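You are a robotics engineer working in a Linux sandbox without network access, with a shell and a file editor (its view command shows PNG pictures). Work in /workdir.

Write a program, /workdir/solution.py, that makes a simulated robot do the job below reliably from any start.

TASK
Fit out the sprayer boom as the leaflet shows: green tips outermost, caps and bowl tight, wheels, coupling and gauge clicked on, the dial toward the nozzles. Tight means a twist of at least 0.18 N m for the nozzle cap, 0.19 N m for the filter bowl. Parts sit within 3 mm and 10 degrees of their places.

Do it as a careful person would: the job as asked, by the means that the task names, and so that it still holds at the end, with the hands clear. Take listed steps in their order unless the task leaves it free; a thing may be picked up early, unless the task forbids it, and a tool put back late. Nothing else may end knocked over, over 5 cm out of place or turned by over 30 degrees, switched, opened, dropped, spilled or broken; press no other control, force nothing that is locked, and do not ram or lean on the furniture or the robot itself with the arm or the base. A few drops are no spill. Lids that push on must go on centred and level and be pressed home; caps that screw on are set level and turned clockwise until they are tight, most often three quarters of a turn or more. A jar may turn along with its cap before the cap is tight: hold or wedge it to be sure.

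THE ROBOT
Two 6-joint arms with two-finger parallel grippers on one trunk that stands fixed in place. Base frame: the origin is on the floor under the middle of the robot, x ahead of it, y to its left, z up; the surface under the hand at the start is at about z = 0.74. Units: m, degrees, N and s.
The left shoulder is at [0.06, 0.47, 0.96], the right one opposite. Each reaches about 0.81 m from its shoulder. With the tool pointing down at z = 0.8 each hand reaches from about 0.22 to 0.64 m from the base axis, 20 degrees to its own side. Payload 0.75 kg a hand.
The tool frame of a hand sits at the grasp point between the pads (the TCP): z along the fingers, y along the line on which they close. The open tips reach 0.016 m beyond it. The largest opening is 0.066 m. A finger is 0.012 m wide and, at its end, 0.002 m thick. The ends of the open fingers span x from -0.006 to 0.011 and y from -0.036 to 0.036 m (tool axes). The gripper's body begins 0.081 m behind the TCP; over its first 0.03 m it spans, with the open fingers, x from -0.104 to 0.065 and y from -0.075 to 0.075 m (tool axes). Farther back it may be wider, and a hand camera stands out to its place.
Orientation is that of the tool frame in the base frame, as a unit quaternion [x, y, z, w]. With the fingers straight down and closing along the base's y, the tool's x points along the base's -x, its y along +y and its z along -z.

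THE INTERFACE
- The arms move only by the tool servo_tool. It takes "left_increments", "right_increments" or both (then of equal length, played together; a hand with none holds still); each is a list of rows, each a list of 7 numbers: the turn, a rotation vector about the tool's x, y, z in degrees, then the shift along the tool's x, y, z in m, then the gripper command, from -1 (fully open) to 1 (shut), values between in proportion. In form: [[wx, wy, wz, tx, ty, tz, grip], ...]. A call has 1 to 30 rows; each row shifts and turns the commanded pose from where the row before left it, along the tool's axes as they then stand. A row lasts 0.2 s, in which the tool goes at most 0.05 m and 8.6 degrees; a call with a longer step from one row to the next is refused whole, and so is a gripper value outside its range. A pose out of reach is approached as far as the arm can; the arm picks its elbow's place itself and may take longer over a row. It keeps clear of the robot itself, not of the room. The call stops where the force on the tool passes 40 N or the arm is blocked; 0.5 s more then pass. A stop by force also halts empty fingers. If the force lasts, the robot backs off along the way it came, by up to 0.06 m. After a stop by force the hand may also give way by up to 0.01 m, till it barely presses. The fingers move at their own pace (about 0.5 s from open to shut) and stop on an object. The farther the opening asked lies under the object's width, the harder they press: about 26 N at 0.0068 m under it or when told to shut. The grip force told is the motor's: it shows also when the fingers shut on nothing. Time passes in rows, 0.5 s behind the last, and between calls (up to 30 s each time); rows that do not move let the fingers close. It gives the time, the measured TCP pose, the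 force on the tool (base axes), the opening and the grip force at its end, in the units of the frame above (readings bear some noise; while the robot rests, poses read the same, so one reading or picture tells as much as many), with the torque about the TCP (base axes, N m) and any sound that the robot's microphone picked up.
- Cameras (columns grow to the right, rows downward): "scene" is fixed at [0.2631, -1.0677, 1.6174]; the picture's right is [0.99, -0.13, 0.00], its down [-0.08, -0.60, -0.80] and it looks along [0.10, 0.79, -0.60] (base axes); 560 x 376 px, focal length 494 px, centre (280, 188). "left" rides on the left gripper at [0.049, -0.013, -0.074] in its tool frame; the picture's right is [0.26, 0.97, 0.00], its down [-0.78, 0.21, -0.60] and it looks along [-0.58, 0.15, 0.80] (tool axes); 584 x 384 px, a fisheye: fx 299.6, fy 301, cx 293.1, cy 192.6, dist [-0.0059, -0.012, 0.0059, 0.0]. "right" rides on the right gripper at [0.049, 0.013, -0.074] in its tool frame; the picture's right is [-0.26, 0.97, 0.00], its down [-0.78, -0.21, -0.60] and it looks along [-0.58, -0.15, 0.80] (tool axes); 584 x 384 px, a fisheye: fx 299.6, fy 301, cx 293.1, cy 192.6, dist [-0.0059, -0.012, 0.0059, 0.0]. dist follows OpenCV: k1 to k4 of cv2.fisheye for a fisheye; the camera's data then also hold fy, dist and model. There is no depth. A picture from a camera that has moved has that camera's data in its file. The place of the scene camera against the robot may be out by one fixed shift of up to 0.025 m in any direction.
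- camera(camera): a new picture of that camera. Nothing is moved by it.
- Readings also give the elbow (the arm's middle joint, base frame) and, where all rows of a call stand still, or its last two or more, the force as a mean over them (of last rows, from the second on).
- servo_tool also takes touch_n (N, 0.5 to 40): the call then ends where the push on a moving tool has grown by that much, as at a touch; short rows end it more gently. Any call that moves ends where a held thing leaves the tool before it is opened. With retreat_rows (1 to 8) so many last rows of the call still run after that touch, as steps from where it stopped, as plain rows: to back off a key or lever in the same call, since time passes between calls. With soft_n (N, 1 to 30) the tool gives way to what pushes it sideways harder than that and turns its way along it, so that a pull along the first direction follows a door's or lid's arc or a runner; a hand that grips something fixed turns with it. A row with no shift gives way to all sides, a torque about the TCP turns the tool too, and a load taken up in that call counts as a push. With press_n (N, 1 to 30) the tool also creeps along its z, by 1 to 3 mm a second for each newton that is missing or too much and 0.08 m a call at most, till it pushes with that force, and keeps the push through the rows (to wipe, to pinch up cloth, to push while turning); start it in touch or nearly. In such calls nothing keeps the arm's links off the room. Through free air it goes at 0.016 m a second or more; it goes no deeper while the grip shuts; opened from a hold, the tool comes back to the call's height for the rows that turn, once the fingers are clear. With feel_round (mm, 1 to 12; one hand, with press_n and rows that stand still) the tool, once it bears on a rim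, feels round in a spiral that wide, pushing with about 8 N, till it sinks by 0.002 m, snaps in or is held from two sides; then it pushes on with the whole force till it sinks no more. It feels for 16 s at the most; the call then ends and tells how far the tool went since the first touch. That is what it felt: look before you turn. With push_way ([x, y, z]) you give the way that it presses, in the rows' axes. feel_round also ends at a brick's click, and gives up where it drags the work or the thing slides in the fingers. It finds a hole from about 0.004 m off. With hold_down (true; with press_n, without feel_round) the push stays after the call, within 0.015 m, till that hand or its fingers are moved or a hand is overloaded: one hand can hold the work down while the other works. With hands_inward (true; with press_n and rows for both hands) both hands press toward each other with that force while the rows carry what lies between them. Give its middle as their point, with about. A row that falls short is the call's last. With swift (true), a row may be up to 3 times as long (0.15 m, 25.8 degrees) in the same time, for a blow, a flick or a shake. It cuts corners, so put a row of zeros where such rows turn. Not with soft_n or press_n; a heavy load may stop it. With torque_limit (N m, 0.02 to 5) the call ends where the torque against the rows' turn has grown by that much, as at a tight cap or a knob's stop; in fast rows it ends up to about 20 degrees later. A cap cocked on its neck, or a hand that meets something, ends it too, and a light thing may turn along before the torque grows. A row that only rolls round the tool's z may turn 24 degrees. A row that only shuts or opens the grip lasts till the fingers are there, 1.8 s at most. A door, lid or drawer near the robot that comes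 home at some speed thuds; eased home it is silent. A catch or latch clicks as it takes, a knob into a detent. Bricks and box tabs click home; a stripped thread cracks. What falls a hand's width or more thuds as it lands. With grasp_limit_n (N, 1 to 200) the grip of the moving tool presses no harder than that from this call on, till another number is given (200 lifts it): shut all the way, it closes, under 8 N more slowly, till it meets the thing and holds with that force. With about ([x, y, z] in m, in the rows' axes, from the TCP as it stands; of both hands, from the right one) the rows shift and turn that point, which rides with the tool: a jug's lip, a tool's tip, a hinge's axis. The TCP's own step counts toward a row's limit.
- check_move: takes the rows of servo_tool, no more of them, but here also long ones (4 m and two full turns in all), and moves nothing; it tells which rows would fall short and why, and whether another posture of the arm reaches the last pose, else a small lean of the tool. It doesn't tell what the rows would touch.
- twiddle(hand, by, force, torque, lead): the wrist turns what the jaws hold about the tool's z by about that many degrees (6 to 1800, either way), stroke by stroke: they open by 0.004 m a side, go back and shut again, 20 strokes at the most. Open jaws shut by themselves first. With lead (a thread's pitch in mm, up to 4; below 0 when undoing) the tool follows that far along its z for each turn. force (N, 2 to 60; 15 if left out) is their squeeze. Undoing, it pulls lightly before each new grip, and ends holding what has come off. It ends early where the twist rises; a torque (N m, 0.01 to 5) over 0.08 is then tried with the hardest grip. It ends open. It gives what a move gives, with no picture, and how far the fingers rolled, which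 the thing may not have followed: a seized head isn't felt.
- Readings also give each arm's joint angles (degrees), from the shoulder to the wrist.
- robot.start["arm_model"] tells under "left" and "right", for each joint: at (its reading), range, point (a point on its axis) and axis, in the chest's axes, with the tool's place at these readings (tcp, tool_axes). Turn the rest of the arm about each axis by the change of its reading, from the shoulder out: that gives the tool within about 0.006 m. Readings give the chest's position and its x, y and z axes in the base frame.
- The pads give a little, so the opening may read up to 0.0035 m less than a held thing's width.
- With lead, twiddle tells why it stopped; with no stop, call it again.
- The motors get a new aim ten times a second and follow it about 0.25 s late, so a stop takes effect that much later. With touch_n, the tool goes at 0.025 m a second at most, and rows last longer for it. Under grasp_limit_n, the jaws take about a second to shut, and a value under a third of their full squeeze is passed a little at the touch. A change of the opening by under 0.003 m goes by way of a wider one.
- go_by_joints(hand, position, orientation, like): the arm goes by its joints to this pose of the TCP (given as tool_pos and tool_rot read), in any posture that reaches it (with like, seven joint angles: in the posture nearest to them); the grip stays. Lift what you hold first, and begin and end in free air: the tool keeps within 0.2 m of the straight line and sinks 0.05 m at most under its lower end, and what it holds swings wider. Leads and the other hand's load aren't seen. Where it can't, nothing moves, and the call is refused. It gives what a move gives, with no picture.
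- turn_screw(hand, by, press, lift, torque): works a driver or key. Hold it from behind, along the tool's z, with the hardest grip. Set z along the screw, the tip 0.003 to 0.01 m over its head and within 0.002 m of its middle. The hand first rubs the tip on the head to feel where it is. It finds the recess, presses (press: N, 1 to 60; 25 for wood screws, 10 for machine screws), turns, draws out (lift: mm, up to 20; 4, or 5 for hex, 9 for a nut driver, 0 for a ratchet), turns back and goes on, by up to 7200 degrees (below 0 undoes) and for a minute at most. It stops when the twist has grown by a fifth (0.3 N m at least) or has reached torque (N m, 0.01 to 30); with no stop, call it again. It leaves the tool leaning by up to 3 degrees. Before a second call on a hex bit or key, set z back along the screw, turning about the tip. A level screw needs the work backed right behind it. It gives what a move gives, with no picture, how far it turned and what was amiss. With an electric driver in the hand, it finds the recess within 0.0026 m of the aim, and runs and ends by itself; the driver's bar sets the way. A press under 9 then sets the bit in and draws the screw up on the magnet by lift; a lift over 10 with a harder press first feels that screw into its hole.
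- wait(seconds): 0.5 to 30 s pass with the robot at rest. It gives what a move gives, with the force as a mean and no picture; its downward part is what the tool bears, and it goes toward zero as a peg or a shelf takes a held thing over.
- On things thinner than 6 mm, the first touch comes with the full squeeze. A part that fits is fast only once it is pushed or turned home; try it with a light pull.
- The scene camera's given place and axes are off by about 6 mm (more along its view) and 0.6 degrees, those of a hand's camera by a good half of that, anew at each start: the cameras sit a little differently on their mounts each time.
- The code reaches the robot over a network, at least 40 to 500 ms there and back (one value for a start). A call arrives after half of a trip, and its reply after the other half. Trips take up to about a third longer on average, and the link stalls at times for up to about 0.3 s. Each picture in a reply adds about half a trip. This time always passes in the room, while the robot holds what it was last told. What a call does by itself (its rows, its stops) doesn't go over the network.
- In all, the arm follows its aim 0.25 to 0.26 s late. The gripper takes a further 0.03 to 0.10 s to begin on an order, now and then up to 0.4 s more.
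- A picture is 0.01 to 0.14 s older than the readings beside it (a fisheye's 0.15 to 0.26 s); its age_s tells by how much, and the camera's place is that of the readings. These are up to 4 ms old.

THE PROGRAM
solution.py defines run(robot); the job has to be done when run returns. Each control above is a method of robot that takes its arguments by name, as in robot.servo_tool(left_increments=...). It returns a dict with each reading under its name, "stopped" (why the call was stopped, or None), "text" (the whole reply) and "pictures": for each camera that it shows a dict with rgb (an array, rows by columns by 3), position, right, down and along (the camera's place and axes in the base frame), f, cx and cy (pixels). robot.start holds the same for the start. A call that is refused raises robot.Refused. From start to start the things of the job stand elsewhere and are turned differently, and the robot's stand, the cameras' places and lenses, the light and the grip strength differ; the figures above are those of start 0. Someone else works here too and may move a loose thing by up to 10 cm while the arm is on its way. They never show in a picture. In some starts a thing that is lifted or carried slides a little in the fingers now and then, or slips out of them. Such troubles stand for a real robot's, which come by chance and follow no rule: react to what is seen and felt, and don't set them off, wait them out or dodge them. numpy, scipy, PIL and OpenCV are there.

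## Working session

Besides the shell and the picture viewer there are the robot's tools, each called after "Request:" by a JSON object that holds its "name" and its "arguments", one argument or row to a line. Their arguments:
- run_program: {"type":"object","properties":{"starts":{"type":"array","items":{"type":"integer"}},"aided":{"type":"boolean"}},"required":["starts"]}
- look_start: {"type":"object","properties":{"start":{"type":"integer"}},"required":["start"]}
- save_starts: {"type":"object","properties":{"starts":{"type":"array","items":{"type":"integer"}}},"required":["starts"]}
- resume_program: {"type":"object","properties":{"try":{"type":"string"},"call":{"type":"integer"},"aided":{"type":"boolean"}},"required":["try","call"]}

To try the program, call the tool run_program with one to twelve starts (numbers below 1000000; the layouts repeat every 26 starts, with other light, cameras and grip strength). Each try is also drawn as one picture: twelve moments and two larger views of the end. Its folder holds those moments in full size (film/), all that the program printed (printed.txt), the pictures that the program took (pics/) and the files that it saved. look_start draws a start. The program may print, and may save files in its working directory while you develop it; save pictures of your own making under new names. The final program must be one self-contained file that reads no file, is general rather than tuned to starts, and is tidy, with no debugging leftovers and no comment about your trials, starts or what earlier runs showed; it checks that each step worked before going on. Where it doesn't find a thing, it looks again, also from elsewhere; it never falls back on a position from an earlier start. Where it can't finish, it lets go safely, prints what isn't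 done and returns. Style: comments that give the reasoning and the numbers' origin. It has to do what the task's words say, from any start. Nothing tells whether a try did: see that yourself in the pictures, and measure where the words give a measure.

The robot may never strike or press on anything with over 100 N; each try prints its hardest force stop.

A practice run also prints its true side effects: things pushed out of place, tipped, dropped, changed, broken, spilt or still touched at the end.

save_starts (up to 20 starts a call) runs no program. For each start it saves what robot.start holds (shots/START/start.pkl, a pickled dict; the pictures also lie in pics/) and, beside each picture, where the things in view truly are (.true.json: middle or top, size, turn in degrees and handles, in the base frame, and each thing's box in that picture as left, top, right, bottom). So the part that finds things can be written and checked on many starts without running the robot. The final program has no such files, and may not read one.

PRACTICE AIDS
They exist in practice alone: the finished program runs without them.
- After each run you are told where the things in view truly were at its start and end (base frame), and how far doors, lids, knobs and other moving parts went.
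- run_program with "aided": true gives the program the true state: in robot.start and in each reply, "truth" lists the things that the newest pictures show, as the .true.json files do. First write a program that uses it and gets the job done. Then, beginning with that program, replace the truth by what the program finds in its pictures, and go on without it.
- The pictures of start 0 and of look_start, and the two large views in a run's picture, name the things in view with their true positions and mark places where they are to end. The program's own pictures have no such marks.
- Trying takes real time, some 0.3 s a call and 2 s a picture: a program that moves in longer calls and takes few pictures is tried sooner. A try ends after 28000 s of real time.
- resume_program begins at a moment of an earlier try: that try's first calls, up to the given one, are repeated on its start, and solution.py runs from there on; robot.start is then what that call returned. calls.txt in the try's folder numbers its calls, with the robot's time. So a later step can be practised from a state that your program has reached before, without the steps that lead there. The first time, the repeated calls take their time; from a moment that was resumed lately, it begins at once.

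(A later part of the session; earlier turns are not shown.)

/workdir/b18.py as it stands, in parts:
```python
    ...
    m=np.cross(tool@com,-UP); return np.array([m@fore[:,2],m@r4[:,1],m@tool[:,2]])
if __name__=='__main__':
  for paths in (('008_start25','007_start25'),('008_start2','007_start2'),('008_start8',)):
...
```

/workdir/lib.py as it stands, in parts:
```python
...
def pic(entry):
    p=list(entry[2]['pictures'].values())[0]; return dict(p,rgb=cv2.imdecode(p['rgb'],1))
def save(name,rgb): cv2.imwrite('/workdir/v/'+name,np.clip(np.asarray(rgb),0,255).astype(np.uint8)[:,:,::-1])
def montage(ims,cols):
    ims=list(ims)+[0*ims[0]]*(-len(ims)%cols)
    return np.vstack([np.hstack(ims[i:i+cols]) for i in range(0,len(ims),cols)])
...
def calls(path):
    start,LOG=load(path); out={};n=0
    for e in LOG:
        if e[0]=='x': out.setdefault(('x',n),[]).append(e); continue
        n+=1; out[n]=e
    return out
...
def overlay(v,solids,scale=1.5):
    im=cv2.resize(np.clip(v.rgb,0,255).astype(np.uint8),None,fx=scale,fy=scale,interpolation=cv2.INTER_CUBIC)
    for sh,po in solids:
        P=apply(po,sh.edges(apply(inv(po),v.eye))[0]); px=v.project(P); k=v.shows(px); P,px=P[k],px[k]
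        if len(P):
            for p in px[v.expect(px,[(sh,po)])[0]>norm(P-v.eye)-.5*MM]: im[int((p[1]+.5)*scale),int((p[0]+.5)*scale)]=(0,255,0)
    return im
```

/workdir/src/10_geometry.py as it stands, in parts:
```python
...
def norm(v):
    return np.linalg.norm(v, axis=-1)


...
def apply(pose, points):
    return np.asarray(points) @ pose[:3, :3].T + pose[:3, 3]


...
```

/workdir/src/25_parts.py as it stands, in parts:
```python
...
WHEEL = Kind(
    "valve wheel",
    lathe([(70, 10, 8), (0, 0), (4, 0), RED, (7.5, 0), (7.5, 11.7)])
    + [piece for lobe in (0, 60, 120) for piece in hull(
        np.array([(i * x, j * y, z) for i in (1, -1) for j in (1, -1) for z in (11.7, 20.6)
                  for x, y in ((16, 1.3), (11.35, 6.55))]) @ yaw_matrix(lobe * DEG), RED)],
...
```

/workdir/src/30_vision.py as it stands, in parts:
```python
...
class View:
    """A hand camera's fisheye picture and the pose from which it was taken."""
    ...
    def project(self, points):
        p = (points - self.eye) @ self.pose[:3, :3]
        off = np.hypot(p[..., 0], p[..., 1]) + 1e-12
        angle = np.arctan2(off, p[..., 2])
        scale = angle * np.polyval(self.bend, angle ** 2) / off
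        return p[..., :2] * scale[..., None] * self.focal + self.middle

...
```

```bash
cd /workdir && cat src/75_crew.py src/80_job.py exp/e4.py exp/rec.py build.sh nt.sh edit.py
```

```text
# ---------------------------------------------------------------- moving about and looking round

class Crew:
    """Both arms at the bench. One works at a time, while the other waits at its side."""

    CRUISE = TABLE_Z + 90 * MM      # above the tallest loose thing, wherever it may have been put
    LOOKOUT = TABLE_Z + 215 * MM

    def __init__(self, robot):
        self.arms = [Arm(robot, "left"), Arm(robot, "right")]
        self.boom = Boom(self.arms)
        self.bench = Bench(self.boom)
        self.away = list(self.arms)     # the arms that are not parked
        self.outlooks = []

    def travel(self, arm, goal, load=np.zeros((0, 3)), rest=2):
        """Straight up, across by the joints and straight down. load: points of what the hand holds."""
        for other in [other for other in self.away if other is not arm]:
            self.park(other)
        self.away = [arm]
        self._fly(arm, goal, load, rest)

    def park(self, arm):
        self._fly(arm, frame(facing(0), (0.28, 1.2 * arm.shoulder[1], 1.0)), np.zeros((0, 3)), 0)
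        self.away = [other for other in self.away if other is not arm]

    def _fly(self, arm, goal, load, rest):
        far = norm(level((goal - arm.goal)[:3, 3])) > 0.05
        if far:
            arm.touch_up = np.eye(4)
        start = arm.goal
        first, last = arm.angles_for(start), arm.angles_for(goal)
        count = int(max(norm((goal - start)[:3, 3]) / 0.03, abs(last - first).max() / (6 * DEG))) + 1
        shares = (1 - np.cos(np.linspace(0, np.pi, count + 1))) / 2
        path = [arm.touch_up @ arm.hand_for(first + share * (last - first), arm.error) for share in shares]
        if self.boom.pose is not None:
            relief, points = Relief(self.bench.fixtures() + self.bench.loose()), np.r_[hand_skin(arm.opening), load]
            needs = [hand[2, 3] + max(relief.rise(here) + 14 * MM, far * self.CRUISE - here[:, 2].min())
                     for hand in path for here in [apply(hand, points)]]
            if any(need > hand[2, 3] for need, hand in zip(needs, path)):
                path = [raised(hand, max(0, max(needs) - hand[2, 3])) for hand in path]
                path = straight(start, path[0], 20 * MM) + path + straight(path[-1], goal, 20 * MM)
        if not arm.follow(path, rest):
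            raise Trouble(f"the {arm.side} arm was stopped on its way")

    def outlook(self, arm, place, heading, lean=0.0):
        """A hand pose at this place, leaning outward as far as its reach asks; None if it is too far."""
        outward = unit(np.cross(place - arm.shoulder, UP))
        for extra in np.arange(0, 30, 4) * DEG:
            hand = frame(rot(outward * extra) @ facing(heading, lean), place)
            if arm.strain(hand) < 0.6:
                return hand
        return None

    def calibrate(self):
        """Each arm looks at the boom in varied postures, which shows the errors of its readings."""
        views = []
        for arm in self.arms:
            side, mine, found = np.sign(arm.shoulder[1]), [], 0
            # x, y toward the arm's own side, height over the bench, heading toward that side, lean
            for x, y, z, heading, lean in ((0.27, 0.1, 0.26, 0, 0), (0.36, 0.0, 0.2, -50, 20), (0.42, 0.2, 0.19, -70, 0),
                                           (0.5, 0.15, 0.18, -120, 0), (0.46, 0.1, 0.26, 0, 0), (0.42, 0.05, 0.17, -20, 20),
                                           (0.33, 0.1, 0.19, 20, 0), (0.4, 0.12, 0.15, -45, 10), (0.3, 0.25, 0.26, -20, 0),
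                                           (0.3, -0.05, 0.24, -20, 10), (0.45, 0.3, 0.24, -90, 0)):
                hand = self.outlook(arm, np.array([x, side * y, TABLE_Z + z]), side * heading * DEG, lean * DEG)
                if hand is not None and found < 8:
                    self.travel(arm, hand)
                    mine.append(arm.look())
                    if len(mine) == 3:
                        arm.find_mount(mine)
                    for view in mine[-1:] if len(mine) > 3 else mine * (len(mine) == 3):
                        found += self.boom.sight(arm, view)
            if found < 4:
                raise Trouble(f"the {arm.side} camera does not find the boom")
            views += [(arm, view) for view in mine]
            note('cal', arm.side, found, len(mine), arm.error[:9] / DEG, arm.error[9:] / MM, arm.mount[:3, 3] / MM)  #D
        views = [(view, arm.fingers(view)) for arm, view in views for view in [arm.placed(view)]]
        for view, fingers in views:
            if self.bench.leaflet_edges < 60 and view.shows(view.project(apply(self.boom.pose, 0.22 * EX))):
                self.bench.find_leaflet(view, fingers)
        return [self.bench.glance(view, fingers) for view, fingers in views]

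    def chances(self, view, depth):
        """For each spot of the bench, the chance that a view reveals a thing there."""
        pixels, way = view.project(self.spots), self.spots - view.eye
        seen = view.shows(pixels, 15) & (sample(cv2.erode(np.minimum(depth, 9), np.ones((9, 9))), pixels) > norm(way))
        return (seen * np.interp(norm(way), (0.35, Bench.SIGHT), (0.6, 0))
                * np.interp(np.arccos(-unit(way)[:, 2]) / DEG, (12, 25, 50, 65), (0.2, 1, 1, 0.4)))    # glare, or hidden

    def plan_outlooks(self, sample_view):
        for arm in self.arms:
            for x, y, heading in grid((0.27, 0.37, 0.47, 0.56), np.arange(-0.6, 0.61, 0.12), np.arange(-135, 136, 45) * DEG):
                hand = self.outlook(arm, np.array([x, y, self.LOOKOUT]), heading)
                if hand is not None:
                    view = sample_view.moved(hand @ arm.mount)
                    depth = view.render([arm.fingers(view), *self.bench.fixtures()], 8)[0]
                    self.outlooks.append((arm, hand, self.chances(view, depth)))

    def search(self, unseen, done, lost=(), looks_left=14):
        """Looks from wherever most of the likely spots come into sight, until done() holds."""
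        fresh = np.ones(len(self.outlooks))
        for _ in range(looks_left):
            if done():
                break
            effort = [0.6 + norm((hand - arm.goal)[:3, 3]) + 0.4 * (arm not in self.away) for arm, hand, _ in self.outlooks]
            wanted = unseen + sum(8 * (norm(level(self.spots - thing.centre)) < 20 * MM)
                                  for thing in self.bench.things if not thing.sure)
            best = np.argmax(fresh * [chances @ wanted for _, _, chances in self.outlooks] / effort)
            (arm, hand, chances), fresh[best] = self.outlooks[best], 0
            arm.opening = FULL_OPENING
            self.travel(arm, hand)
            self.bench.notice(self.glance(arm), lost)
            unseen *= 1 - chances
            note('  search', arm.side, hand[:2, 3], unseen.mean().round(2), [sum(t.sure and t.kind is k for t in self.bench.things) for k in Bench.KINDS])  #D
        return done()

    def glance(self, arm):
        view = arm.look()
        return self.bench.glance(view, arm.fingers(view))

    def stand_back(self, arm, point, near):
        """Takes the camera to where it sees a point aslant, and from another side than at a pose close by."""
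        arm.opening, solids, options = FULL_OPENING, self.bench.fixtures() + self.bench.loose(), []
        for heading in np.arange(0, 360, 20) * DEG:
            place = level(point - 0.09 * yaw_matrix(heading)[:, 0]) + UP * max(self.CRUISE + 12 * MM, point[2] + 45 * MM)
            hand = self.outlook(arm, place, heading)
            if hand is not None:
                view = arm.view.moved(hand @ arm.mount)
                pixels = view.project(point + 8 * MM * np.r_[np.eye(3), -np.eye(3)])
                depths = view.expect(pixels, [arm.fingers(view, FULL_OPENING), *solids])[0]
                hidden = 1 - np.mean(view.shows(pixels, 20) & (depths > norm(point - view.eye) - 30 * MM))
                alike = max(0.0, 1 - angle_between(view.eye - point, apply(near, arm.mount[:3, 3]) - point) / (30 * DEG))
                way = abs(arm.angles_for(hand) - arm.angles_for(near)).max()
                options.append((arm.strain(hand) + 5 * hidden + 3 * alike + way, hand))
        relief = Relief(solids)
        for _, hand in sorted(options, key=lambda option: option[0]):
            rise = relief.rise(apply(hand, hand_skin(FULL_OPENING))) + 15 * MM
            if rise < 40 * MM:
                return self.travel(arm, raised(hand, max(0, rise)))
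        raise Trouble(f"the {arm.side} camera gets no view")

    def stock(self, kind):
        return [thing for thing in self.bench.things if thing.kind is kind and thing.sure]

    def survey(self):
        """Finds the boom, the parts and what else stands about."""
        glances = self.calibrate()
        self.spots = apply(self.boom.pose, grid(np.arange(-0.21, 0.27, 0.015), np.arange(-0.57, 0.58, 0.015), [22 * MM]))
        self.plan_outlooks(glances[0].view)
        unseen = np.ones(len(self.spots))
        for glance in glances:
            self.bench.notice(glance)
            unseen *= 1 - self.chances(glance.view, glance.depth)
        kinds = [seat.kind for seat in SEATS]
        self.search(unseen, lambda: all(len(self.stock(kind)) >= kinds.count(kind) for kind in kinds))


# ---------------------------------------------------------------- handling a part

class Hold:
    """A part in a hand."""

    def __init__(self, crew, arm, thing, grasp):
        self.crew, self.arm, self.thing, self.kind, self.grasp = crew, arm, thing, thing.kind, grasp
        self.in_hand = inv(arm.hand) @ thing.pose

    @property
    def pose(self):
        return self.arm.hand @ self.in_hand

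    def hand_for(self, pose):
        return pose @ inv(self.in_hand)

    @property
    def points(self):
        return apply(self.in_hand, self.kind.shape.points)

    def state(self, tag, end):  #D
        arm = self.arm  #D
        note('    ' + tag, 'foot', (self.pose - end)[:3, 3] / MM, 'goal', (arm.goal @ self.in_hand - end)[:3, 3] / MM, 'F', arm.reply[arm.side + '_contact_force'], 'Tz', arm.reply[arm.side + '_wrist_torque'][2], 'lag', (arm.wanted - arm.angles)[5] / DEG, rotvec(arm.goal @ inv(arm.hand))[2] / DEG, 'w', arm.width / MM)  #D

    def grip(self, force=30):
        self.arm.set_opening(0, grasp_limit_n=force)
        note('    shut', self.arm.width / MM, self.arm.reply[self.arm.side + '_grip_force'], 'pinch', apply(self.in_hand, UP * self.kind.pinch) / MM)  #D
        self.check()

    def check(self):
        """The pads give, so the opening reads up to 3.5 mm under the part's width."""
        if not -4.5 * MM < self.arm.width - self.grasp.width < 3 * MM:
            raise Trouble(f"the {self.kind.name} is not in the hand as it should be")

    def release(self, spare=0):
        arm = self.arm
        arm.go(arm.hand, free=False)
        arm.set_opening(self.grasp.opening + spare)
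        arm.go(raised(arm.hand, 30 * MM), 6 * MM)

    def push(self, pose, height):
        """Sends the part to a height over a pose, and tells the height that it gets to."""
        self.arm.go(self.hand_for(raised(pose, height)), 2 * MM, free=False)
        self.state('push', pose)  #D
        self.check()
        return (self.pose - pose)[2, 3]

    def stir(self, pose, height):
        """Slides a part that bears on a rim round in a widening spiral, until it drops in."""
        turns = np.arange(1, 25) * 45 * DEG
        hand = self.hand_for(raised(pose, height))
        self.arm.follow([shift(yaw_matrix(a)[:, 0] * (0.8 + 0.12 * a) * MM) @ hand for a in turns] + [hand], free=False)
        self.state('stir', pose)  #D
        return (self.pose - pose)[2, 3]

    def look(self, boom=False):
        """Measures how the part sits between the fingers; at the boom, also where the hand is."""
        arm, bench = self.arm, self.crew.bench
        view = arm.look()
        bench.balance(view, arm.fingers(view))
        if boom:
            view = self.crew.boom.touch_up(arm, view, [(self.kind.shape, self.pose)], bench.fixtures()[1:])
        hand = arm.hand
        # The pads centre the part and square it up; it can only slide between them, pivot in the pinch and roll.
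        pinch, axis = apply(self.in_hand, UP * self.kind.pinch), self.in_hand[:3, 2]
        squared = shift(-EY * pinch[1]) @ turn_about(pinch, swing(axis, axis * [1, 0, 1])) @ self.in_hand
        to_pinch = np.kron(np.eye(2), hand[:3, :3].T)
        to_pinch[3:, :3] = np.cross(np.eye(3), pinch - apply(squared, self.kind.shape.centre)).T @ hand[:3, :3].T
        to_pinch[:3, :3] = np.array([np.cross(EY, squared[:3, 2]), EY, squared[:3, 2]]) @ hand[:3, :3].T
        belief = to_pinch.T @ spread(2 * DEG, 4 * DEG, 6 * DEG, 1.5 * MM, 0.5 * MM, 1.5 * MM) @ to_pinch
        fit = Fit([(view, [arm.fingers(view), *bench.fixtures()])], self.kind.shape, hand @ squared, belief, (12, 6, 3))
        new = inv(hand) @ fit.pose
        note('    held', round(fit.share, 2), 'w', arm.width / MM, 'pinch', apply(new, UP * self.kind.pinch) / MM, 'dfoot', (new - self.in_hand)[:3, 3] / MM, 'drot', rotvec(new @ inv(self.in_hand)) / DEG, 'on boom', (inv(bench.boom.pose) @ fit.pose)[:3, 3] / MM, fit.pose[:2, 2] / DEG)  #D
        keep(view, Thing(self.kind, fit.pose)); note('      ', true(apply(fit.pose, self.kind.shape.centre)))  #D
        self.in_hand = new
        return fit


class Job(Crew):

    def hover(self, arm, hand):
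        arm.opening = FULL_OPENING
        points = apply(hand, np.concatenate([hand_skin(share * FULL_OPENING) for share in (0, 0.5, 1)]))
        return raised(hand, Relief(self.bench.fixtures() + self.bench.loose()).rise(points) + 15 * MM)

    def inspect(self, arm, thing, hand):
        over = self.hover(arm, hand)
        self.stand_back(arm, thing.centre, over)
        aslant = self.glance(arm)
        self.bench.notice(aslant, but=thing)
        self.travel(arm, over)
        close = self.glance(arm)
        if thing not in self.bench.things:
            raise Trouble(f"the {thing.kind.name} has turned out to be something else")
        before = thing.pose
        self.bench.examine(thing, aslant, close)
        self.bench.notice(close, but=thing)
        spin = rotvec(inv(before) @ thing.pose)[2]
        thing.pose = thing.pose @ frame(yaw_matrix(wrap(spin, thing.kind.period or 1e-6) - spin))
        note('    moved', (thing.pose - before)[:3, 3] / MM, rotvec(thing.pose @ inv(before)) / DEG, true(thing.centre))  #D
        keep(aslant.view, thing); keep(close.view, thing)  #D
        return norm((thing.pose - before)[:3, 3]) < 8 * MM and norm(rotvec(thing.pose @ inv(before))) < 12 * DEG

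    def pick(self, thing, seat):
        for _ in range(3):
            move, direct = Planner(self.arms, self.bench, thing, seat).best()
            arm = move.arm
            note('  pick', thing.kind.name, thing.centre, arm.side, 'direct' if direct else 'relay', round(move.cost, 1), 'pitch', move.grasp.pitch / DEG)  #D
            if self.inspect(arm, thing, thing.pose @ move.grasp.pose):
                break
        else:
            raise Trouble(f"the pictures disagree on how the {thing.kind.name} rests")
        hand = thing.pose @ move.grasp.pose
        arm.opening = move.grasp.opening
        top = apply(thing.pose, thing.kind.shape.points)[:, 2].max()
        arm.settle(raised(hand, top - hand[2, 3] + 8 * MM), 2 * MM)
        arm.settle(hand, np.array([2, 1.2, 1.5]) * MM)
        hold = Hold(self, arm, thing, move.grasp)
        hold.grip()
        self.bench.things.remove(thing)
        arm.go(raised(arm.hand, 25 * MM), 6 * MM, rest=1)
        hold.look()
        return hold, move.end, direct

    def set_down(self, hold, pose):
        arm = hold.arm
        self.travel(arm, raised(hold.hand_for(pose), 15 * MM), hold.points)
        hold.look()
        arm.settle(raised(hold.hand_for(pose), 4 * MM), 2 * MM)
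        hold.push(pose, -1.5 * MM)
        hold.release()
        hold.thing.pose = pose
        self.bench.things.append(hold.thing)

    def insert(self, hold, seat, end):
        arm = hold.arm
        self.travel(arm, raised(hold.hand_for(end), seat.depth + 10 * MM + 15 * MM * (hold.kind is CAP)), hold.points)
        for _ in range(5):
            hold.look(True)
            for height in (6, 3):
                arm.go(hold.hand_for(raised(end, seat.depth + height * MM)), 2.5 * MM)
                hold.state('over', end)  #D
            inside = seat.depth - 3 * MM
            if hold.push(end, seat.depth - 5 * MM) < inside or hold.push(end, seat.depth - 6.5 * MM) < inside or hold.stir(end, seat.depth - 5 * MM) < inside:
                return
            arm.go(raised(arm.goal, 15 * MM), 3 * MM, rest=2)
        raise Trouble(f"the {seat.name} does not go in")
def main(robot):
    job=Job(robot); job.survey(); note('surveyed',time.process_time(),job.boom.pose[:2,3])
    for i in (1,5,9,12,13,14,16,17):
      seat=SEATS[i]; note('SEAT',seat.name)
      for attempt in range(2):
        try:
            if not job.stock(seat.kind): job.search(np.ones(len(job.spots)),lambda:job.stock(seat.kind),[seat.kind],6)
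            if not job.stock(seat.kind): break
            th=min(job.stock(seat.kind),key=lambda t:Planner(job.arms,job.bench,t,seat).direct.cost)
            for k in range(3):
                hold,end,direct=job.pick(th,seat); arm=hold.arm
                if direct: break
                job.set_down(hold,end)
            job.insert(hold,seat,end)
            h=(hold.pose-end)[2,3]
            while h>(4.5*MM if th.kind is STRAINER else 0.5*MM):
                was,h=h,hold.push(end,max(h-8*MM,-3*MM))
                if was-h<2*MM: break
            if seat.joint==CLICKED:
                for z in (10,15,20,25):
                    if 'click' in arm.reply['text']: break
                    hold.push(end,h-z*MM)
            arm._send([np.zeros(6)]); keep_=hold.in_hand; hold.look(True); here=hold.pose; hold.in_hand=keep_
            if seat.joint==CLICKED:
                g=arm.hand; arm.go(raised(g,7*MM),3*MM,free=False); hold.state('pull',end); arm.go(g,3*MM,free=False)
            if seat.joint==SCREWED:
                c=end[:3,3]; tight=0; base=arm.goal
                for stroke in range(12):
                    for a in ((20,) if stroke==0 else (20,20,20)):
                        g=arm.goal; g=raised(g,arm.hand[2,3]-4*MM-g[2,3])
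                        arm.follow([turn_about(c,yaw_matrix(-x*DEG))@g for x in np.arange(5,a+1,5)],free=False,grasp_limit_n=12); hold.state('turn',end)
                    hold.look(True); here=hold.pose
                    tight+=abs((arm.wanted-arm.angles)[5])>1*DEG
                    if tight>1: break
                    g=raised(arm.goal,arm.hand[2,3]-arm.goal[2,3]); arm.go(g,free=False); arm.set_opening(hold.grasp.opening+(12*MM if th.kind is CAP else 0))
                    arm.follow([turn_about(c,yaw_matrix(x*DEG))@raised(g,2*MM) for x in np.arange(0,61,7.5)]); g=turn_about(c,yaw_matrix(60*DEG))@g; arm.settle(g,1.3*MM)
                    hold.in_hand=inv(arm.hand)@here; arm.set_opening(0,grasp_limit_n=12); hold.state('regrip',end)
            hold.release(8*MM); job.stand_back(arm,apply(end,th.kind.shape.centre),arm.hand)
            g=job.glance(arm); v=job.boom.touch_up(arm,g.view,[],job.bench.fixtures()[1:]+[(th.kind.shape,end)])
            f=Fit([(v,[arm.fingers(v),*job.bench.fixtures()])],th.kind.shape,frame(swing(here[:3,2],UP)@here[:3,:3],end[:3,3]),spread(DEG,DEG,9*DEG,.5*MM,.5*MM,4*MM),(12,6,3))
            th.pose=f.pose; note('    RESULT',f.share,(f.pose-end)[:3,3]/MM,rotvec(f.pose@inv(end))/DEG,true(th.centre)); keep(v,th)
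            job.bench.fitted.append(th); break
        except Trouble as e:
            note('TROUBLE',e); arm=job.away[0]; arm.go(raised(arm.hand,.05),free=False)
            if arm.opening==0 and arm.width>4*MM: job.park(arm)
            arm.set_opening(1)
    job.park(arm)
import pickle, time, traceback
LOG=[]
np.set_printoptions(suppress=True,linewidth=220,precision=2)
OUT=open('note.txt','w')
def note(*a): print('[%d]'%sum(1 for x in LOG if x[0]!='x'),*[str(round(x,2) if isinstance(x,float) else x).replace('np.float64','').replace('np.float32','') for x in a],file=OUT,flush=True)
class Rec:
    def __init__(s,robot): s._r=robot; s.start=robot.start; s.Refused=robot.Refused
    def __getattr__(s,n):
        def f(**k):
            r=getattr(s._r,n)(**k); c=dict(r)
            c['pictures']={c_:dict(p,rgb=cv2.imencode('.jpg',np.asarray(p['rgb']),[1,97,cv2.IMWRITE_JPEG_SAMPLING_FACTOR,cv2.IMWRITE_JPEG_SAMPLING_FACTOR_444])[1]) for c_,p in r.get('pictures',{}).items()}
            LOG.append((n,k,c))
            ex=[l for l in r['text'].split('\n') if not l.startswith(('left_','right_','chest','time_s','taken','stops so far','left joints allow','right joints allow'))]
            if ex: note('   !',' | '.join(ex)[:330])
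            return r
        return f
def run(robot):
    t=time.time()
    try: main(Rec(robot))
    except Exception: note(traceback.format_exc()); print(traceback.format_exc()[-500:])
    finally:
        note('real',round(time.time()-t),'cpu',round(time.process_time())); pickle.dump((robot.start,LOG),open('log.pkl','wb'))
def keep(view,thing): LOG.append(('x',view.pose,[(thing.kind.name,thing.pose)],view.angles))
def true(p):
    T=[e for e in LOG if e[0]=='camera'][-1][2].get('truth')
    if not T: return ''
    t=min(T,key=lambda t:norm(t['centre']-p))
    return 'TRUE %s z%s tilt %d yaw %d'%(np.round((t['centre']-p)/MM,1),np.round((np.array(t['foot_top_z'])-TABLE_Z)/MM),t['tilt'],t['yaw']) if norm(t['centre']-p)<.03 else 'TRUE none'
#!/bin/bash
# build.sh exp/eN.py -> dev build; build.sh final -> clean build
cd /workdir
if [ "$1" = final ]; then cat src/*.py | grep -v '#D$' > solution.py; else cat src/*.py exp/rec.py $1 > solution.py; fi
python3 -m py_compile solution.py && wc -l solution.py
#!/bin/bash
# nt.sh run start [from-pattern] [lines]
sed -n "/${3:-surveyed}/,\$p" runs/$1_start$2/note.txt | sed 's/\[ */[/g; s/ *\]/]/g' | tr -s ' ' | head -${4:-1000} | cut -c1-${W:-260}
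def sub(f,a,b):
    s=open(f).read(); assert s.count(a)==1,(f,a,s.count(a)); open(f,'w').write(s.replace(a,b))
def span(f,a,b,new):
    "replace from a up to (not including) b; b None = end"
    s=open(f).read(); assert s.count(a)==1,(f,a,s.count(a)); i=s.index(a); j=s.index(b,i+1) if b else len(s); open(f,'w').write(s[:i]+new+s[j:])
import glob
G,M,P,V,A,B,BE=[glob.glob('/workdir/src/%d*'%n)[0] for n in(10,20,25,30,40,50,60)]
PL,J='/workdir/src/70_plan.py','/workdir/src/80_job.py'

C='/workdir/src/75_crew.py'
```

```bash
cd /workdir && cat lib.py b4.py; sed -n 1,200p pdims.py | cut -c1-240; ls runs; ls runs/011_start3 runs/011_start3/film
```

```text
import glob,pickle,json,sys,os,time
for f in sorted(glob.glob('/workdir/src/*.py')): exec(compile(open(f).read(),f,'exec'))
np.set_printoptions(suppress=True,linewidth=200,precision=2)
def load(path):
    start,LOG=pickle.load(open(path+'/log.pkl','rb')); return start,LOG
def pic(entry):
    p=list(entry[2]['pictures'].values())[0]; return dict(p,rgb=cv2.imdecode(p['rgb'],1))
def save(name,rgb): cv2.imwrite('/workdir/v/'+name,np.clip(np.asarray(rgb),0,255).astype(np.uint8)[:,:,::-1])
def montage(ims,cols):
    ims=list(ims)+[0*ims[0]]*(-len(ims)%cols)
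    return np.vstack([np.hstack(ims[i:i+cols]) for i in range(0,len(ims),cols)])
class Fake:
    def __init__(s,start): s.start=start
def sub(f,a,b):
    s=open(f).read(); assert s.count(a)==1,(f,a,s.count(a)); open(f,'w').write(s.replace(a,b))
class Replay:
    def __init__(s,start): s.start=start
    def camera(s,camera): return {'pictures':{camera:s.next}}
def replay_views(path):
    start,LOG=load(path); rb=Replay(start); A={h:Arm(rb,h) for h in('left','right')}; out=[]
    for e in LOG:
        if e[0]=='servo_tool':
            for a in A.values(): a.reply=e[2]; a.tool=a._tool_in(e[2])
        if e[0]=='camera':
            a=A[e[1]['camera']]; rb.next=pic(e); out.append((a,a.look()))
    for a in A.values(): a.reply=start
    return list(A.values()),out
def calibrated(s):
    arms,V=replay_views(f'runs/007_start{s}'); B=Boom(arms); B.pose,c=pickle.load(open(f'runs/007_start{s}/cal.pkl','rb'))
    for a,(e,m) in zip(arms,c): a.error,a.mount=e,m
    return arms,B,[(a,a.placed(v)) for a,v in V[:22]]
def truth(s):
    T={}
    for f in glob.glob(f'/workdir/shots/{s%26}/pics/*.true.json'):
        for t in json.load(open(f))['things']: T[t['name'],tuple(t['centre'])]=t
    return list(T.values())
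NAMES={'nozzle strainer':'strainer','green spray tip':'green tip','red spray tip':'red tip','nozzle cap':'cap','pressure gauge':'gauge','hose coupling':'coupling','gauge block':'block'}
def note(*a): pass
def calls(path):
    start,LOG=load(path); out={};n=0
    for e in LOG:
        if e[0]=='x': out.setdefault(('x',n),[]).append(e); continue
        n+=1; out[n]=e
    return out
def sheet(path,ns,cols=3,name='a.png',scale=1):
    C=calls(path); ims=[]
    for n in ns:
        while C[n][0]!='camera': n-=1
        p=pic(C[n]); im=cv2.resize(p['rgb'],None,fx=scale,fy=scale,interpolation=cv2.INTER_AREA if scale<1 else cv2.INTER_CUBIC)
        cv2.putText(im,str(n),(5,20),0,.6,(255,0,255),2); ims.append(im)
    save(name,montage(ims,cols))
def recal(path):
    arms,V=replay_views(path); B=Boom(arms); C=calls(path); ns=[n for n in C if isinstance(n,int) and C[n][0]=='camera']
    if not os.path.exists(path+'/cal.pkl'):
        for a in arms:
            mine=[v for b,v in V if b is a][:8]; a.find_mount(mine[:3])
            for v in mine: B.sight(a,v)
        pickle.dump((B.pose,[(a.error,a.mount) for a in arms]),open(path+'/cal.pkl','wb'))
    B.pose,c=pickle.load(open(path+'/cal.pkl','rb'))
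    for a,(e,m) in zip(arms,c): a.error,a.mount=e,m
    return arms,B,{n:(a,a.placed(v)) for n,(a,v) in zip(ns,V)}
def overlay(v,solids,scale=1.5):
    im=cv2.resize(np.clip(v.rgb,0,255).astype(np.uint8),None,fx=scale,fy=scale,interpolation=cv2.INTER_CUBIC)
    for sh,po in solids:
        P=apply(po,sh.edges(apply(inv(po),v.eye))[0]); px=v.project(P); k=v.shows(px); P,px=P[k],px[k]
        if len(P):
            for p in px[v.expect(px,[(sh,po)])[0]>norm(P-v.eye)-.5*MM]: im[int((p[1]+.5)*scale),int((p[0]+.5)*scale)]=(0,255,0)
    return im
from pdims import *
log=pickle.load(open('runs/006_start0/log.pkl','rb'))
P=[(k,h,p) for n,h,k,p in log if n=='pic']
pos=dict(strainer=(.377,.543,0),red=(.604,.317,0),cap=(.351,.348,94),bowl=(.363,.035,0),screen=(.338,-.248,0),coupling=(.395,-.23,0),wheel=(.56,-.237,0),gauge=(.384,-.376,28))
start=pickle.load(open('shots/0/start.pkl','rb')); A={h:Arm(Fake(start),h) for h in('left','right')}
for h,a in A.items(): a.find_mount([View(p,None) for k,hh,p in P if hh==h][:3]); print(a.mount[:3,3]/MM)
ims=[];out={}
for name,(x,y,yaw) in pos.items():
    d=dict(PD[name]); S=part(d,name); items=[]
    for k,h,p in P:
        if k!=name: continue
        a=A[h]; a.tool=toolT(p['reading'],h); v=View(p,a.hand@a.mount); oth=[a.fingers()]
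        c=v.project(np.array([x,y,.76])).astype(int); v.rgb*=185/np.median(v.rgb[max(0,c[1]-90):c[1]+90,c[0]-90:c[0]+90],(0,1))
        best=None
        for yw in dict(wheel=(0,20,40),gauge=(yaw+90,yaw-90)).get(name,[yaw]):
            for dx in(-.01,0,.01):
                for dy in(-.01,0,.01):
                    f=Fit([(v,oth)],S,frame(rot(UP*yw*DEG),[x+dx,y+dy,.74]),spread(2*DEG,2*DEG,15*DEG,*[8*MM]*3),(14,6,3))
                    if best is None or f.share>best.share: best=f
        items.append(dict(views=[(v,oth)],pose=best.pose,belief=spread(*[5*DEG]*3,*[8*MM]*3),arg=(name,),min=.4))
    for reach in ((5,),(5,),(4,),(4,),(3,),(3,),(3,),(3,)):
        so=sys.stdout; sys.stdout=open(os.devnull,'w'); jointfit(items,part,d,[k for k in d if k not in(FIXED[name],'c','rh')],reach,2 if reach[0]>3 else 1,prior=.7); sys.stdout=so
    print(name,{k:round(v,1) for k,v in d.items()},[round(it['fit'].share,2) for it in items]); out[name]=d
    col=[]
    for it in items:
        v=it['views'][0][0]; im=draw(v.moved(v.pose),it['fit'].edges[0],it['pose'],None,3,im=cv2.resize(np.clip(v.rgb,0,255).astype(np.uint8),None,fx=3,fy=3,interpolation=cv2.INTER_CUBIC))
        c=apply(it['pose'],S.centre); s=int(3*300*2.1*S.radius/norm(c-v.eye)); col.append(cv2.resize(cv2.getRectSubPix(im,(s,s),tuple(v.project(c)*3+1))[::-1,::-1],(240,240),interpolation=cv2.INTER_AREA))
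    ims.append(np.vstack(col))
save('a.png',np.hstack(ims))
from lib import *
src=open('dims.py').read(); exec(src[src.index('def camT'):])
BLUE,RED,GREEN,YELLOW,ORANGE,MESH,SMOKE,GREY=(55,115,200),(240,35,20),(60,160,50),(250,210,70),(255,115,30),(200,200,200),(105,102,98),(115,120,128)
PD=dict(
 strainer=dict(rf=6.2,zf=2.5,rm=6,zm=20,rn=6.3,zn=26.5,R=10.5,H=29,ri=5,zi=23,c=.6),
 red=dict(rs=4,zs=6,R=10,zf=8.5,rb=5.5,zb=20,rt=3.8,H=22,rh=1),
 cap=dict(R=15.5,c=1.,H=19,ri=6.7,zi=16,W=21,t=1.75,w0=3,w1=17),
 bowl=dict(R=22.3,zr=12,rb=21,zb=57,rt=17.5,H=61),
 screen=dict(rs=12,zs=4,rl=14.2,zl=6,rm=13.5,zm=48,R=14.5,H=52,ri=11.3,zi=49),
 coupling=dict(R=13,zs=22,r1=10,z1=28,rb=6.5,zb=43,rt=5,H=46,ri=4),
 wheel=dict(rh=7.5,zh=12,H=21,R=16,w=1.7,v=13.2),
 gauge=dict(rs=5,R=25,zc=51,t=11,c=1.5,rd=22))
FIXED=dict(strainer='R',red='R',cap='R',bowl='H',screen='H',coupling='H',wheel='R',gauge='R')
def part(d,name):
    class g: pass
    g.__dict__; [setattr(g,k,v) for k,v in d.items()]
    if name=='strainer': P=lathe([BLUE,(0,0),(g.rf,0),(g.rf,g.zf),(g.rm,g.zf),MESH,(g.rm,g.zm),BLUE,(g.rn,g.zm),(g.rn,g.zn),(g.R,g.zn),(g.R,g.H-g.c),(g.R-g.c,g.H),(g.ri,g.H),(20,45,90),(g.ri,g.zi),(0,g.zi)])
    if name=='red': P=lathe([RED,(0,0),(g.rs,0),(g.rs,g.zs),(g.R,g.zs),(g.R,g.zf),(g.rb,g.zf),(g.rb,g.zb),(g.rt,g.H),(g.rh,g.H),BLACK,(0,g.H)])
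    if name=='cap': P=lathe([YELLOW,(0,0),(g.R,0),(g.R,g.H-g.c),(g.R-g.c,g.H),(g.ri,g.H),(g.ri,g.zi),(50,30,10),(0,g.zi)])+box((15,g.W),(-g.t,g.t),(g.w0,g.w1),YELLOW)+box((-15,-g.W),(-g.t,g.t),(g.w0,g.w1),YELLOW)
    if name=='bowl': P=lathe([SMOKE,(0,0),(g.R,0),(g.R,g.zr),(g.rb,g.zr),(g.rb,g.zb),(g.rt,g.H),(0,g.H)])
    if name=='screen': P=lathe([WHITE,(0,0),(g.rs,0),(g.rs,g.zs),(g.rl,g.zs),(g.rl,g.zl),(g.rm,g.zl),MESH,(g.rm,g.zm),(300,300,300),(g.R,g.zm),(g.R,g.H),WHITE,(g.ri,g.H),(g.ri,g.zi),BLACK,(0,g.zi)])
    if name=='coupling': P=lathe([ORANGE,(0,0),(g.R,0),(g.R,g.zs),(g.r1,g.zs),GREY,(g.r1,g.z1),(g.rb,g.z1),(g.rb,g.zb),(g.rt,g.H),(g.ri,g.H),BLACK,(0,g.H)])
    if name=='wheel':
        P=lathe([RED,(0,0),(g.rh,0),(g.rh,g.zh)])
        for a in (0,60,120): P+=hull(np.array([(sx*x,sy*y,z) for sx in(1,-1) for sy in(1,-1) for z in(g.zh,g.H) for x,y in((g.R,g.w),(g.v*.866,g.v*.5))])@rot(UP*a*DEG),RED)
    if name=='gauge':
        P=lathe([BRASS,(0,0),(g.rs,0),(g.rs,28)])+lathe([BLACK,(0,-g.t),(g.R-g.c,-g.t),(g.R,g.c-g.t),(g.R,g.t-g.c),(g.R-g.c,g.t),(g.rd,g.t),(330,330,330),(0,g.t)],(0,0,g.zc),-EX)
    return Shape(P,(2.503 if name in('bowl','gauge') else 1.507)*MM)
002_start1
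004_start0
005_start0
005_start3
005_start8
006_start0
006_start3
007_start1
007_start12
007_start17
007_start18
007_start2
007_start25
007_start4
007_start5
008_start2
008_start25
008_start8
009_start2
009_start8
010_start2
010_start8
011_start2
011_start25
011_start3
011_start8
runs/011_start3:
calls.txt
film
film.png
log.pkl
note.txt
pics
printed.txt
solution.py

runs/011_start3/film:
00_0s.png
01_32s.png
02_61s.png
03_132s.png
04_171s.png
05_217s.png
06_269s.png
07_334s.png
08_418s.png
09_576s.png
10_713s.png
11_848s.png
```

```bash
cd /workdir && export OMP_NUM_THREADS=1 && cat > c1.py <<'E'
from lib import *
ims=[]
for s in (2,3,8):
    path=f'runs/011_start{s}'; C=calls(path)
    for k in C:
        if isinstance(k,tuple):
            for e in C[k]:
                if e[2][0][0]=='valve wheel':
                    # find picture whose angles match
                    n=k[1]; cands=[m for m in range(n,n-8,-1) if m in C and C[m][0]=='camera']
                    m=cands[1] if (len(C[k])>1 and e is C[k][0]) else cands[0]
                    v=View(pic(C[m]),e[1]); po=e[2][0][1]; c=apply(po,WHEEL.shape.centre); sz=int(300*2.6*WHEEL.shape.radius/norm(c-v.eye))
                    im=cv2.resize(cv2.getRectSubPix(pic(C[m])['rgb'],(sz,sz),tuple(v.project(c)))[::-1,::-1],(200,200),interpolation=cv2.INTER_CUBIC)
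                    cv2.putText(im,f'{s}:{m}',(3,14),0,.5,(255,0,255),1); ims.append(im)
print(len(ims)); save('a.png',montage(ims[:42],7))
E
python3 c1.py
```

```text
26
```

View /workdir/v/a.png

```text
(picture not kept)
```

```bash
cd /workdir && export OMP_NUM_THREADS=1 && cat > c1.py <<'E'
from lib import *
def kept(path,name):
    C=calls(path); out=[]
    for k in C:
        if isinstance(k,tuple):
            for e in C[k]:
                if e[2][0][0]==name:
                    n=k[1]; cands=[m for m in range(n,n-8,-1) if m in C and C[m][0]=='camera']
                    m=cands[1] if (len(C[k])>1 and e is C[k][0]) else cands[0]
                    out.append((m,View(pic(C[m]),e[1]),e[2][0][1]))
    return out
def crop(v,solids,c,r,size=260):
    im=overlay(v,solids,3); sz=int(3*300*r/norm(c-v.eye))
    return cv2.resize(cv2.getRectSubPix(im,(sz,sz),tuple(v.project(c)*3+1))[::-1,::-1],(size,size),interpolation=cv2.INTER_AREA)
if __name__=='__main__':
  ims=[]
  for s in (2,3,8):
    for m,v,po in kept(f'runs/011_start{s}','valve wheel'):
        if m in(424,426,333,338,340,347,381,386,388,401,408,428,433,436,450):
            im=crop(v,[(WHEEL.shape,po)],apply(po,WHEEL.shape.centre),2.6*WHEEL.shape.radius); cv2.putText(im,f'{s}:{m}',(3,14),0,.5,(255,0,255),1); ims.append(im)
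  save('a.png',montage(ims[:15],5))
E
python3 c1.py; W=200 ./nt.sh 011 8 "SEAT valve" 32
```

```text
[424] SEAT valve wheel at 100 mm along the boom
[424] pick valve wheel [0.29 -0.18 0.76] left direct 2.2 pitch 36.0
[428] guess 0 2 [(608, (0.61), (0.89)), (615, (0.67), (0.89))] [-2.17 1.03 -0.15] 2
[428] guess 58 7 [(598, (0.48), (0.87)), (604, (0.34), (0.82))] [-1.75 0.62 -2.06] 9
[428] guess 0 2 [(610, (0.58), (0.89)), (615, (0.68), (0.89))] [-2.06 1.02 -0.14] 0
[428] guess 59 7 [(603, (0.49), (0.88)), (611, (0.24), (0.84))] [3.98 1.86 -1.44] 15
[428] guess 180 21 [(547, (0.31), (0.87)), (551, (0.24), (0.88))] [0.74 3.71 1.86] 7
[428] guess 92 15 [(558, (0.62), (0.88)), (455, (0.19), (0.72))] [-3.13 2.68 1.08] 6
[428] guess 93 16 [(555, (0.58), (0.88)), (496, (0.24), (0.78))] [-1.04 1.84 -2.23] 6
[428] guess 180 21 [(564, (0.34), (0.89)), (551, (0.25), (0.87))] [3.06 4.06 1.16] 3
[428] moved [-2.37 -2.43 -3.32] [0.06 -0.12 -0.38] TRUE [-0.9 -2.4 -1.8] z[0. 21.] tilt 0 yaw 70
[429] settle [-0.91 -0.17 0.45]
[430] settle [1.62 0.19 1.06]
[431] shut 30.4 33.2 pinch [-1.59 -0.22 -5.57]
[433] held 0.55 w 30.4 pinch [-0.87 -0.44 -4.69] dfoot [0.68 -0.03 0.91] drot [-0.83 -0.16 0.03] on boom [-188.6 -204.64 21.97] [-0.3 -0.67]
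[433] TRUE [-0.6 -2.4 0.7] z[22. 43.] tilt 1 yaw 70
[436] boom 0.52 187 [-0.26 -0.18 0.38] [0.13 0.17 -0.07]
[436] held 0.58 w 30.4 pinch [-0.51 -0.42 -4.99] dfoot [0.38 0.18 -0.32] drot [-0.76 0.08 -0.12] on boom [4.59 95.25 78.11] [0.31 1.28]
[436] TRUE [-4.1 -2.5 -2.4] z[75. 97.] tilt 1 yaw 0
[437] over foot [-1.27 -0.25 19.24] goal [-0.71 -0.14 19.] F [-5.3, 2.7, 0.5] Tz 0.0 lag -0.11 0.03 w 30.4
[438] over foot [-0.77 0.82 16.29] goal [-0.34 0.37 15.96] F [-5.1, 2.5, 1.2] Tz 0.02 lag -0.07 0.1 w 30.4
[439] push foot [1.71 -1.18 15.18] goal [-0. -0. 7.7] F [-2.0, 4.6, 7.5] Tz -0.03 lag 0.25 -0.21 w 30.4
[440] push foot [1.79 -1.65 15.09] goal [-0. 0. 6.2] F [1.5, 1.4, 8.1] Tz -0.03 lag 0.28 -0.22 w 30.4
[441] stir foot [1.99 -3.13 15.19] goal [-0. -0. 7.7] F [6.7, -3.3, 1.6] Tz 0.0 lag 0.07 -0.21 w 30.4
[443] boom 0.54 199 [0.08 -0.17 0.] [0.02 0.06 -0.02]
[443] held 0.58 w 30.4 pinch [-0.5 -0.46 -5.02] dfoot [0.1 -0.15 -0.09] drot [0.52 0.36 0.07] on boom [5.45 98.76 79.2] [0.22 -0.7]
[443] TRUE [-4. -1.6 -2.5] z[76. 98.] tilt 1 yaw -1
[444] over foot [0.91 -1.64 21.83] goal [0.37 -0.67 19.97] F [5.9, -3.2, -1.2] Tz -0.02 lag 0.14 0.16 w 30.4
[445] over foot [-0.04 -0.37 15.64] goal [-0.01 -0.15 15.67] F [1.0, -0.3, 1.3] Tz -0.03 lag -0.04 0.02 w 30.4
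[446] push foot [0.42 -0.88 15.21] goal [0. 0. 7.7] F [-4.9, 2.7, 9.6] Tz -0.03 lag 0.22 -0.25 w 30.4
[447] push foot [0.09 -1.86 14.83] goal [0. 0. 6.2] F [-6.6, 3.1, 10.6] Tz -0.02 lag 0.29 -0.32 w 30.4
[448] stir foot [2.14 -3.9 14.85] goal [0. 0. 7.7] F [7.0, -4.6, 1.6] Tz -0.02 lag 0.06 0.01 w 30.4
```

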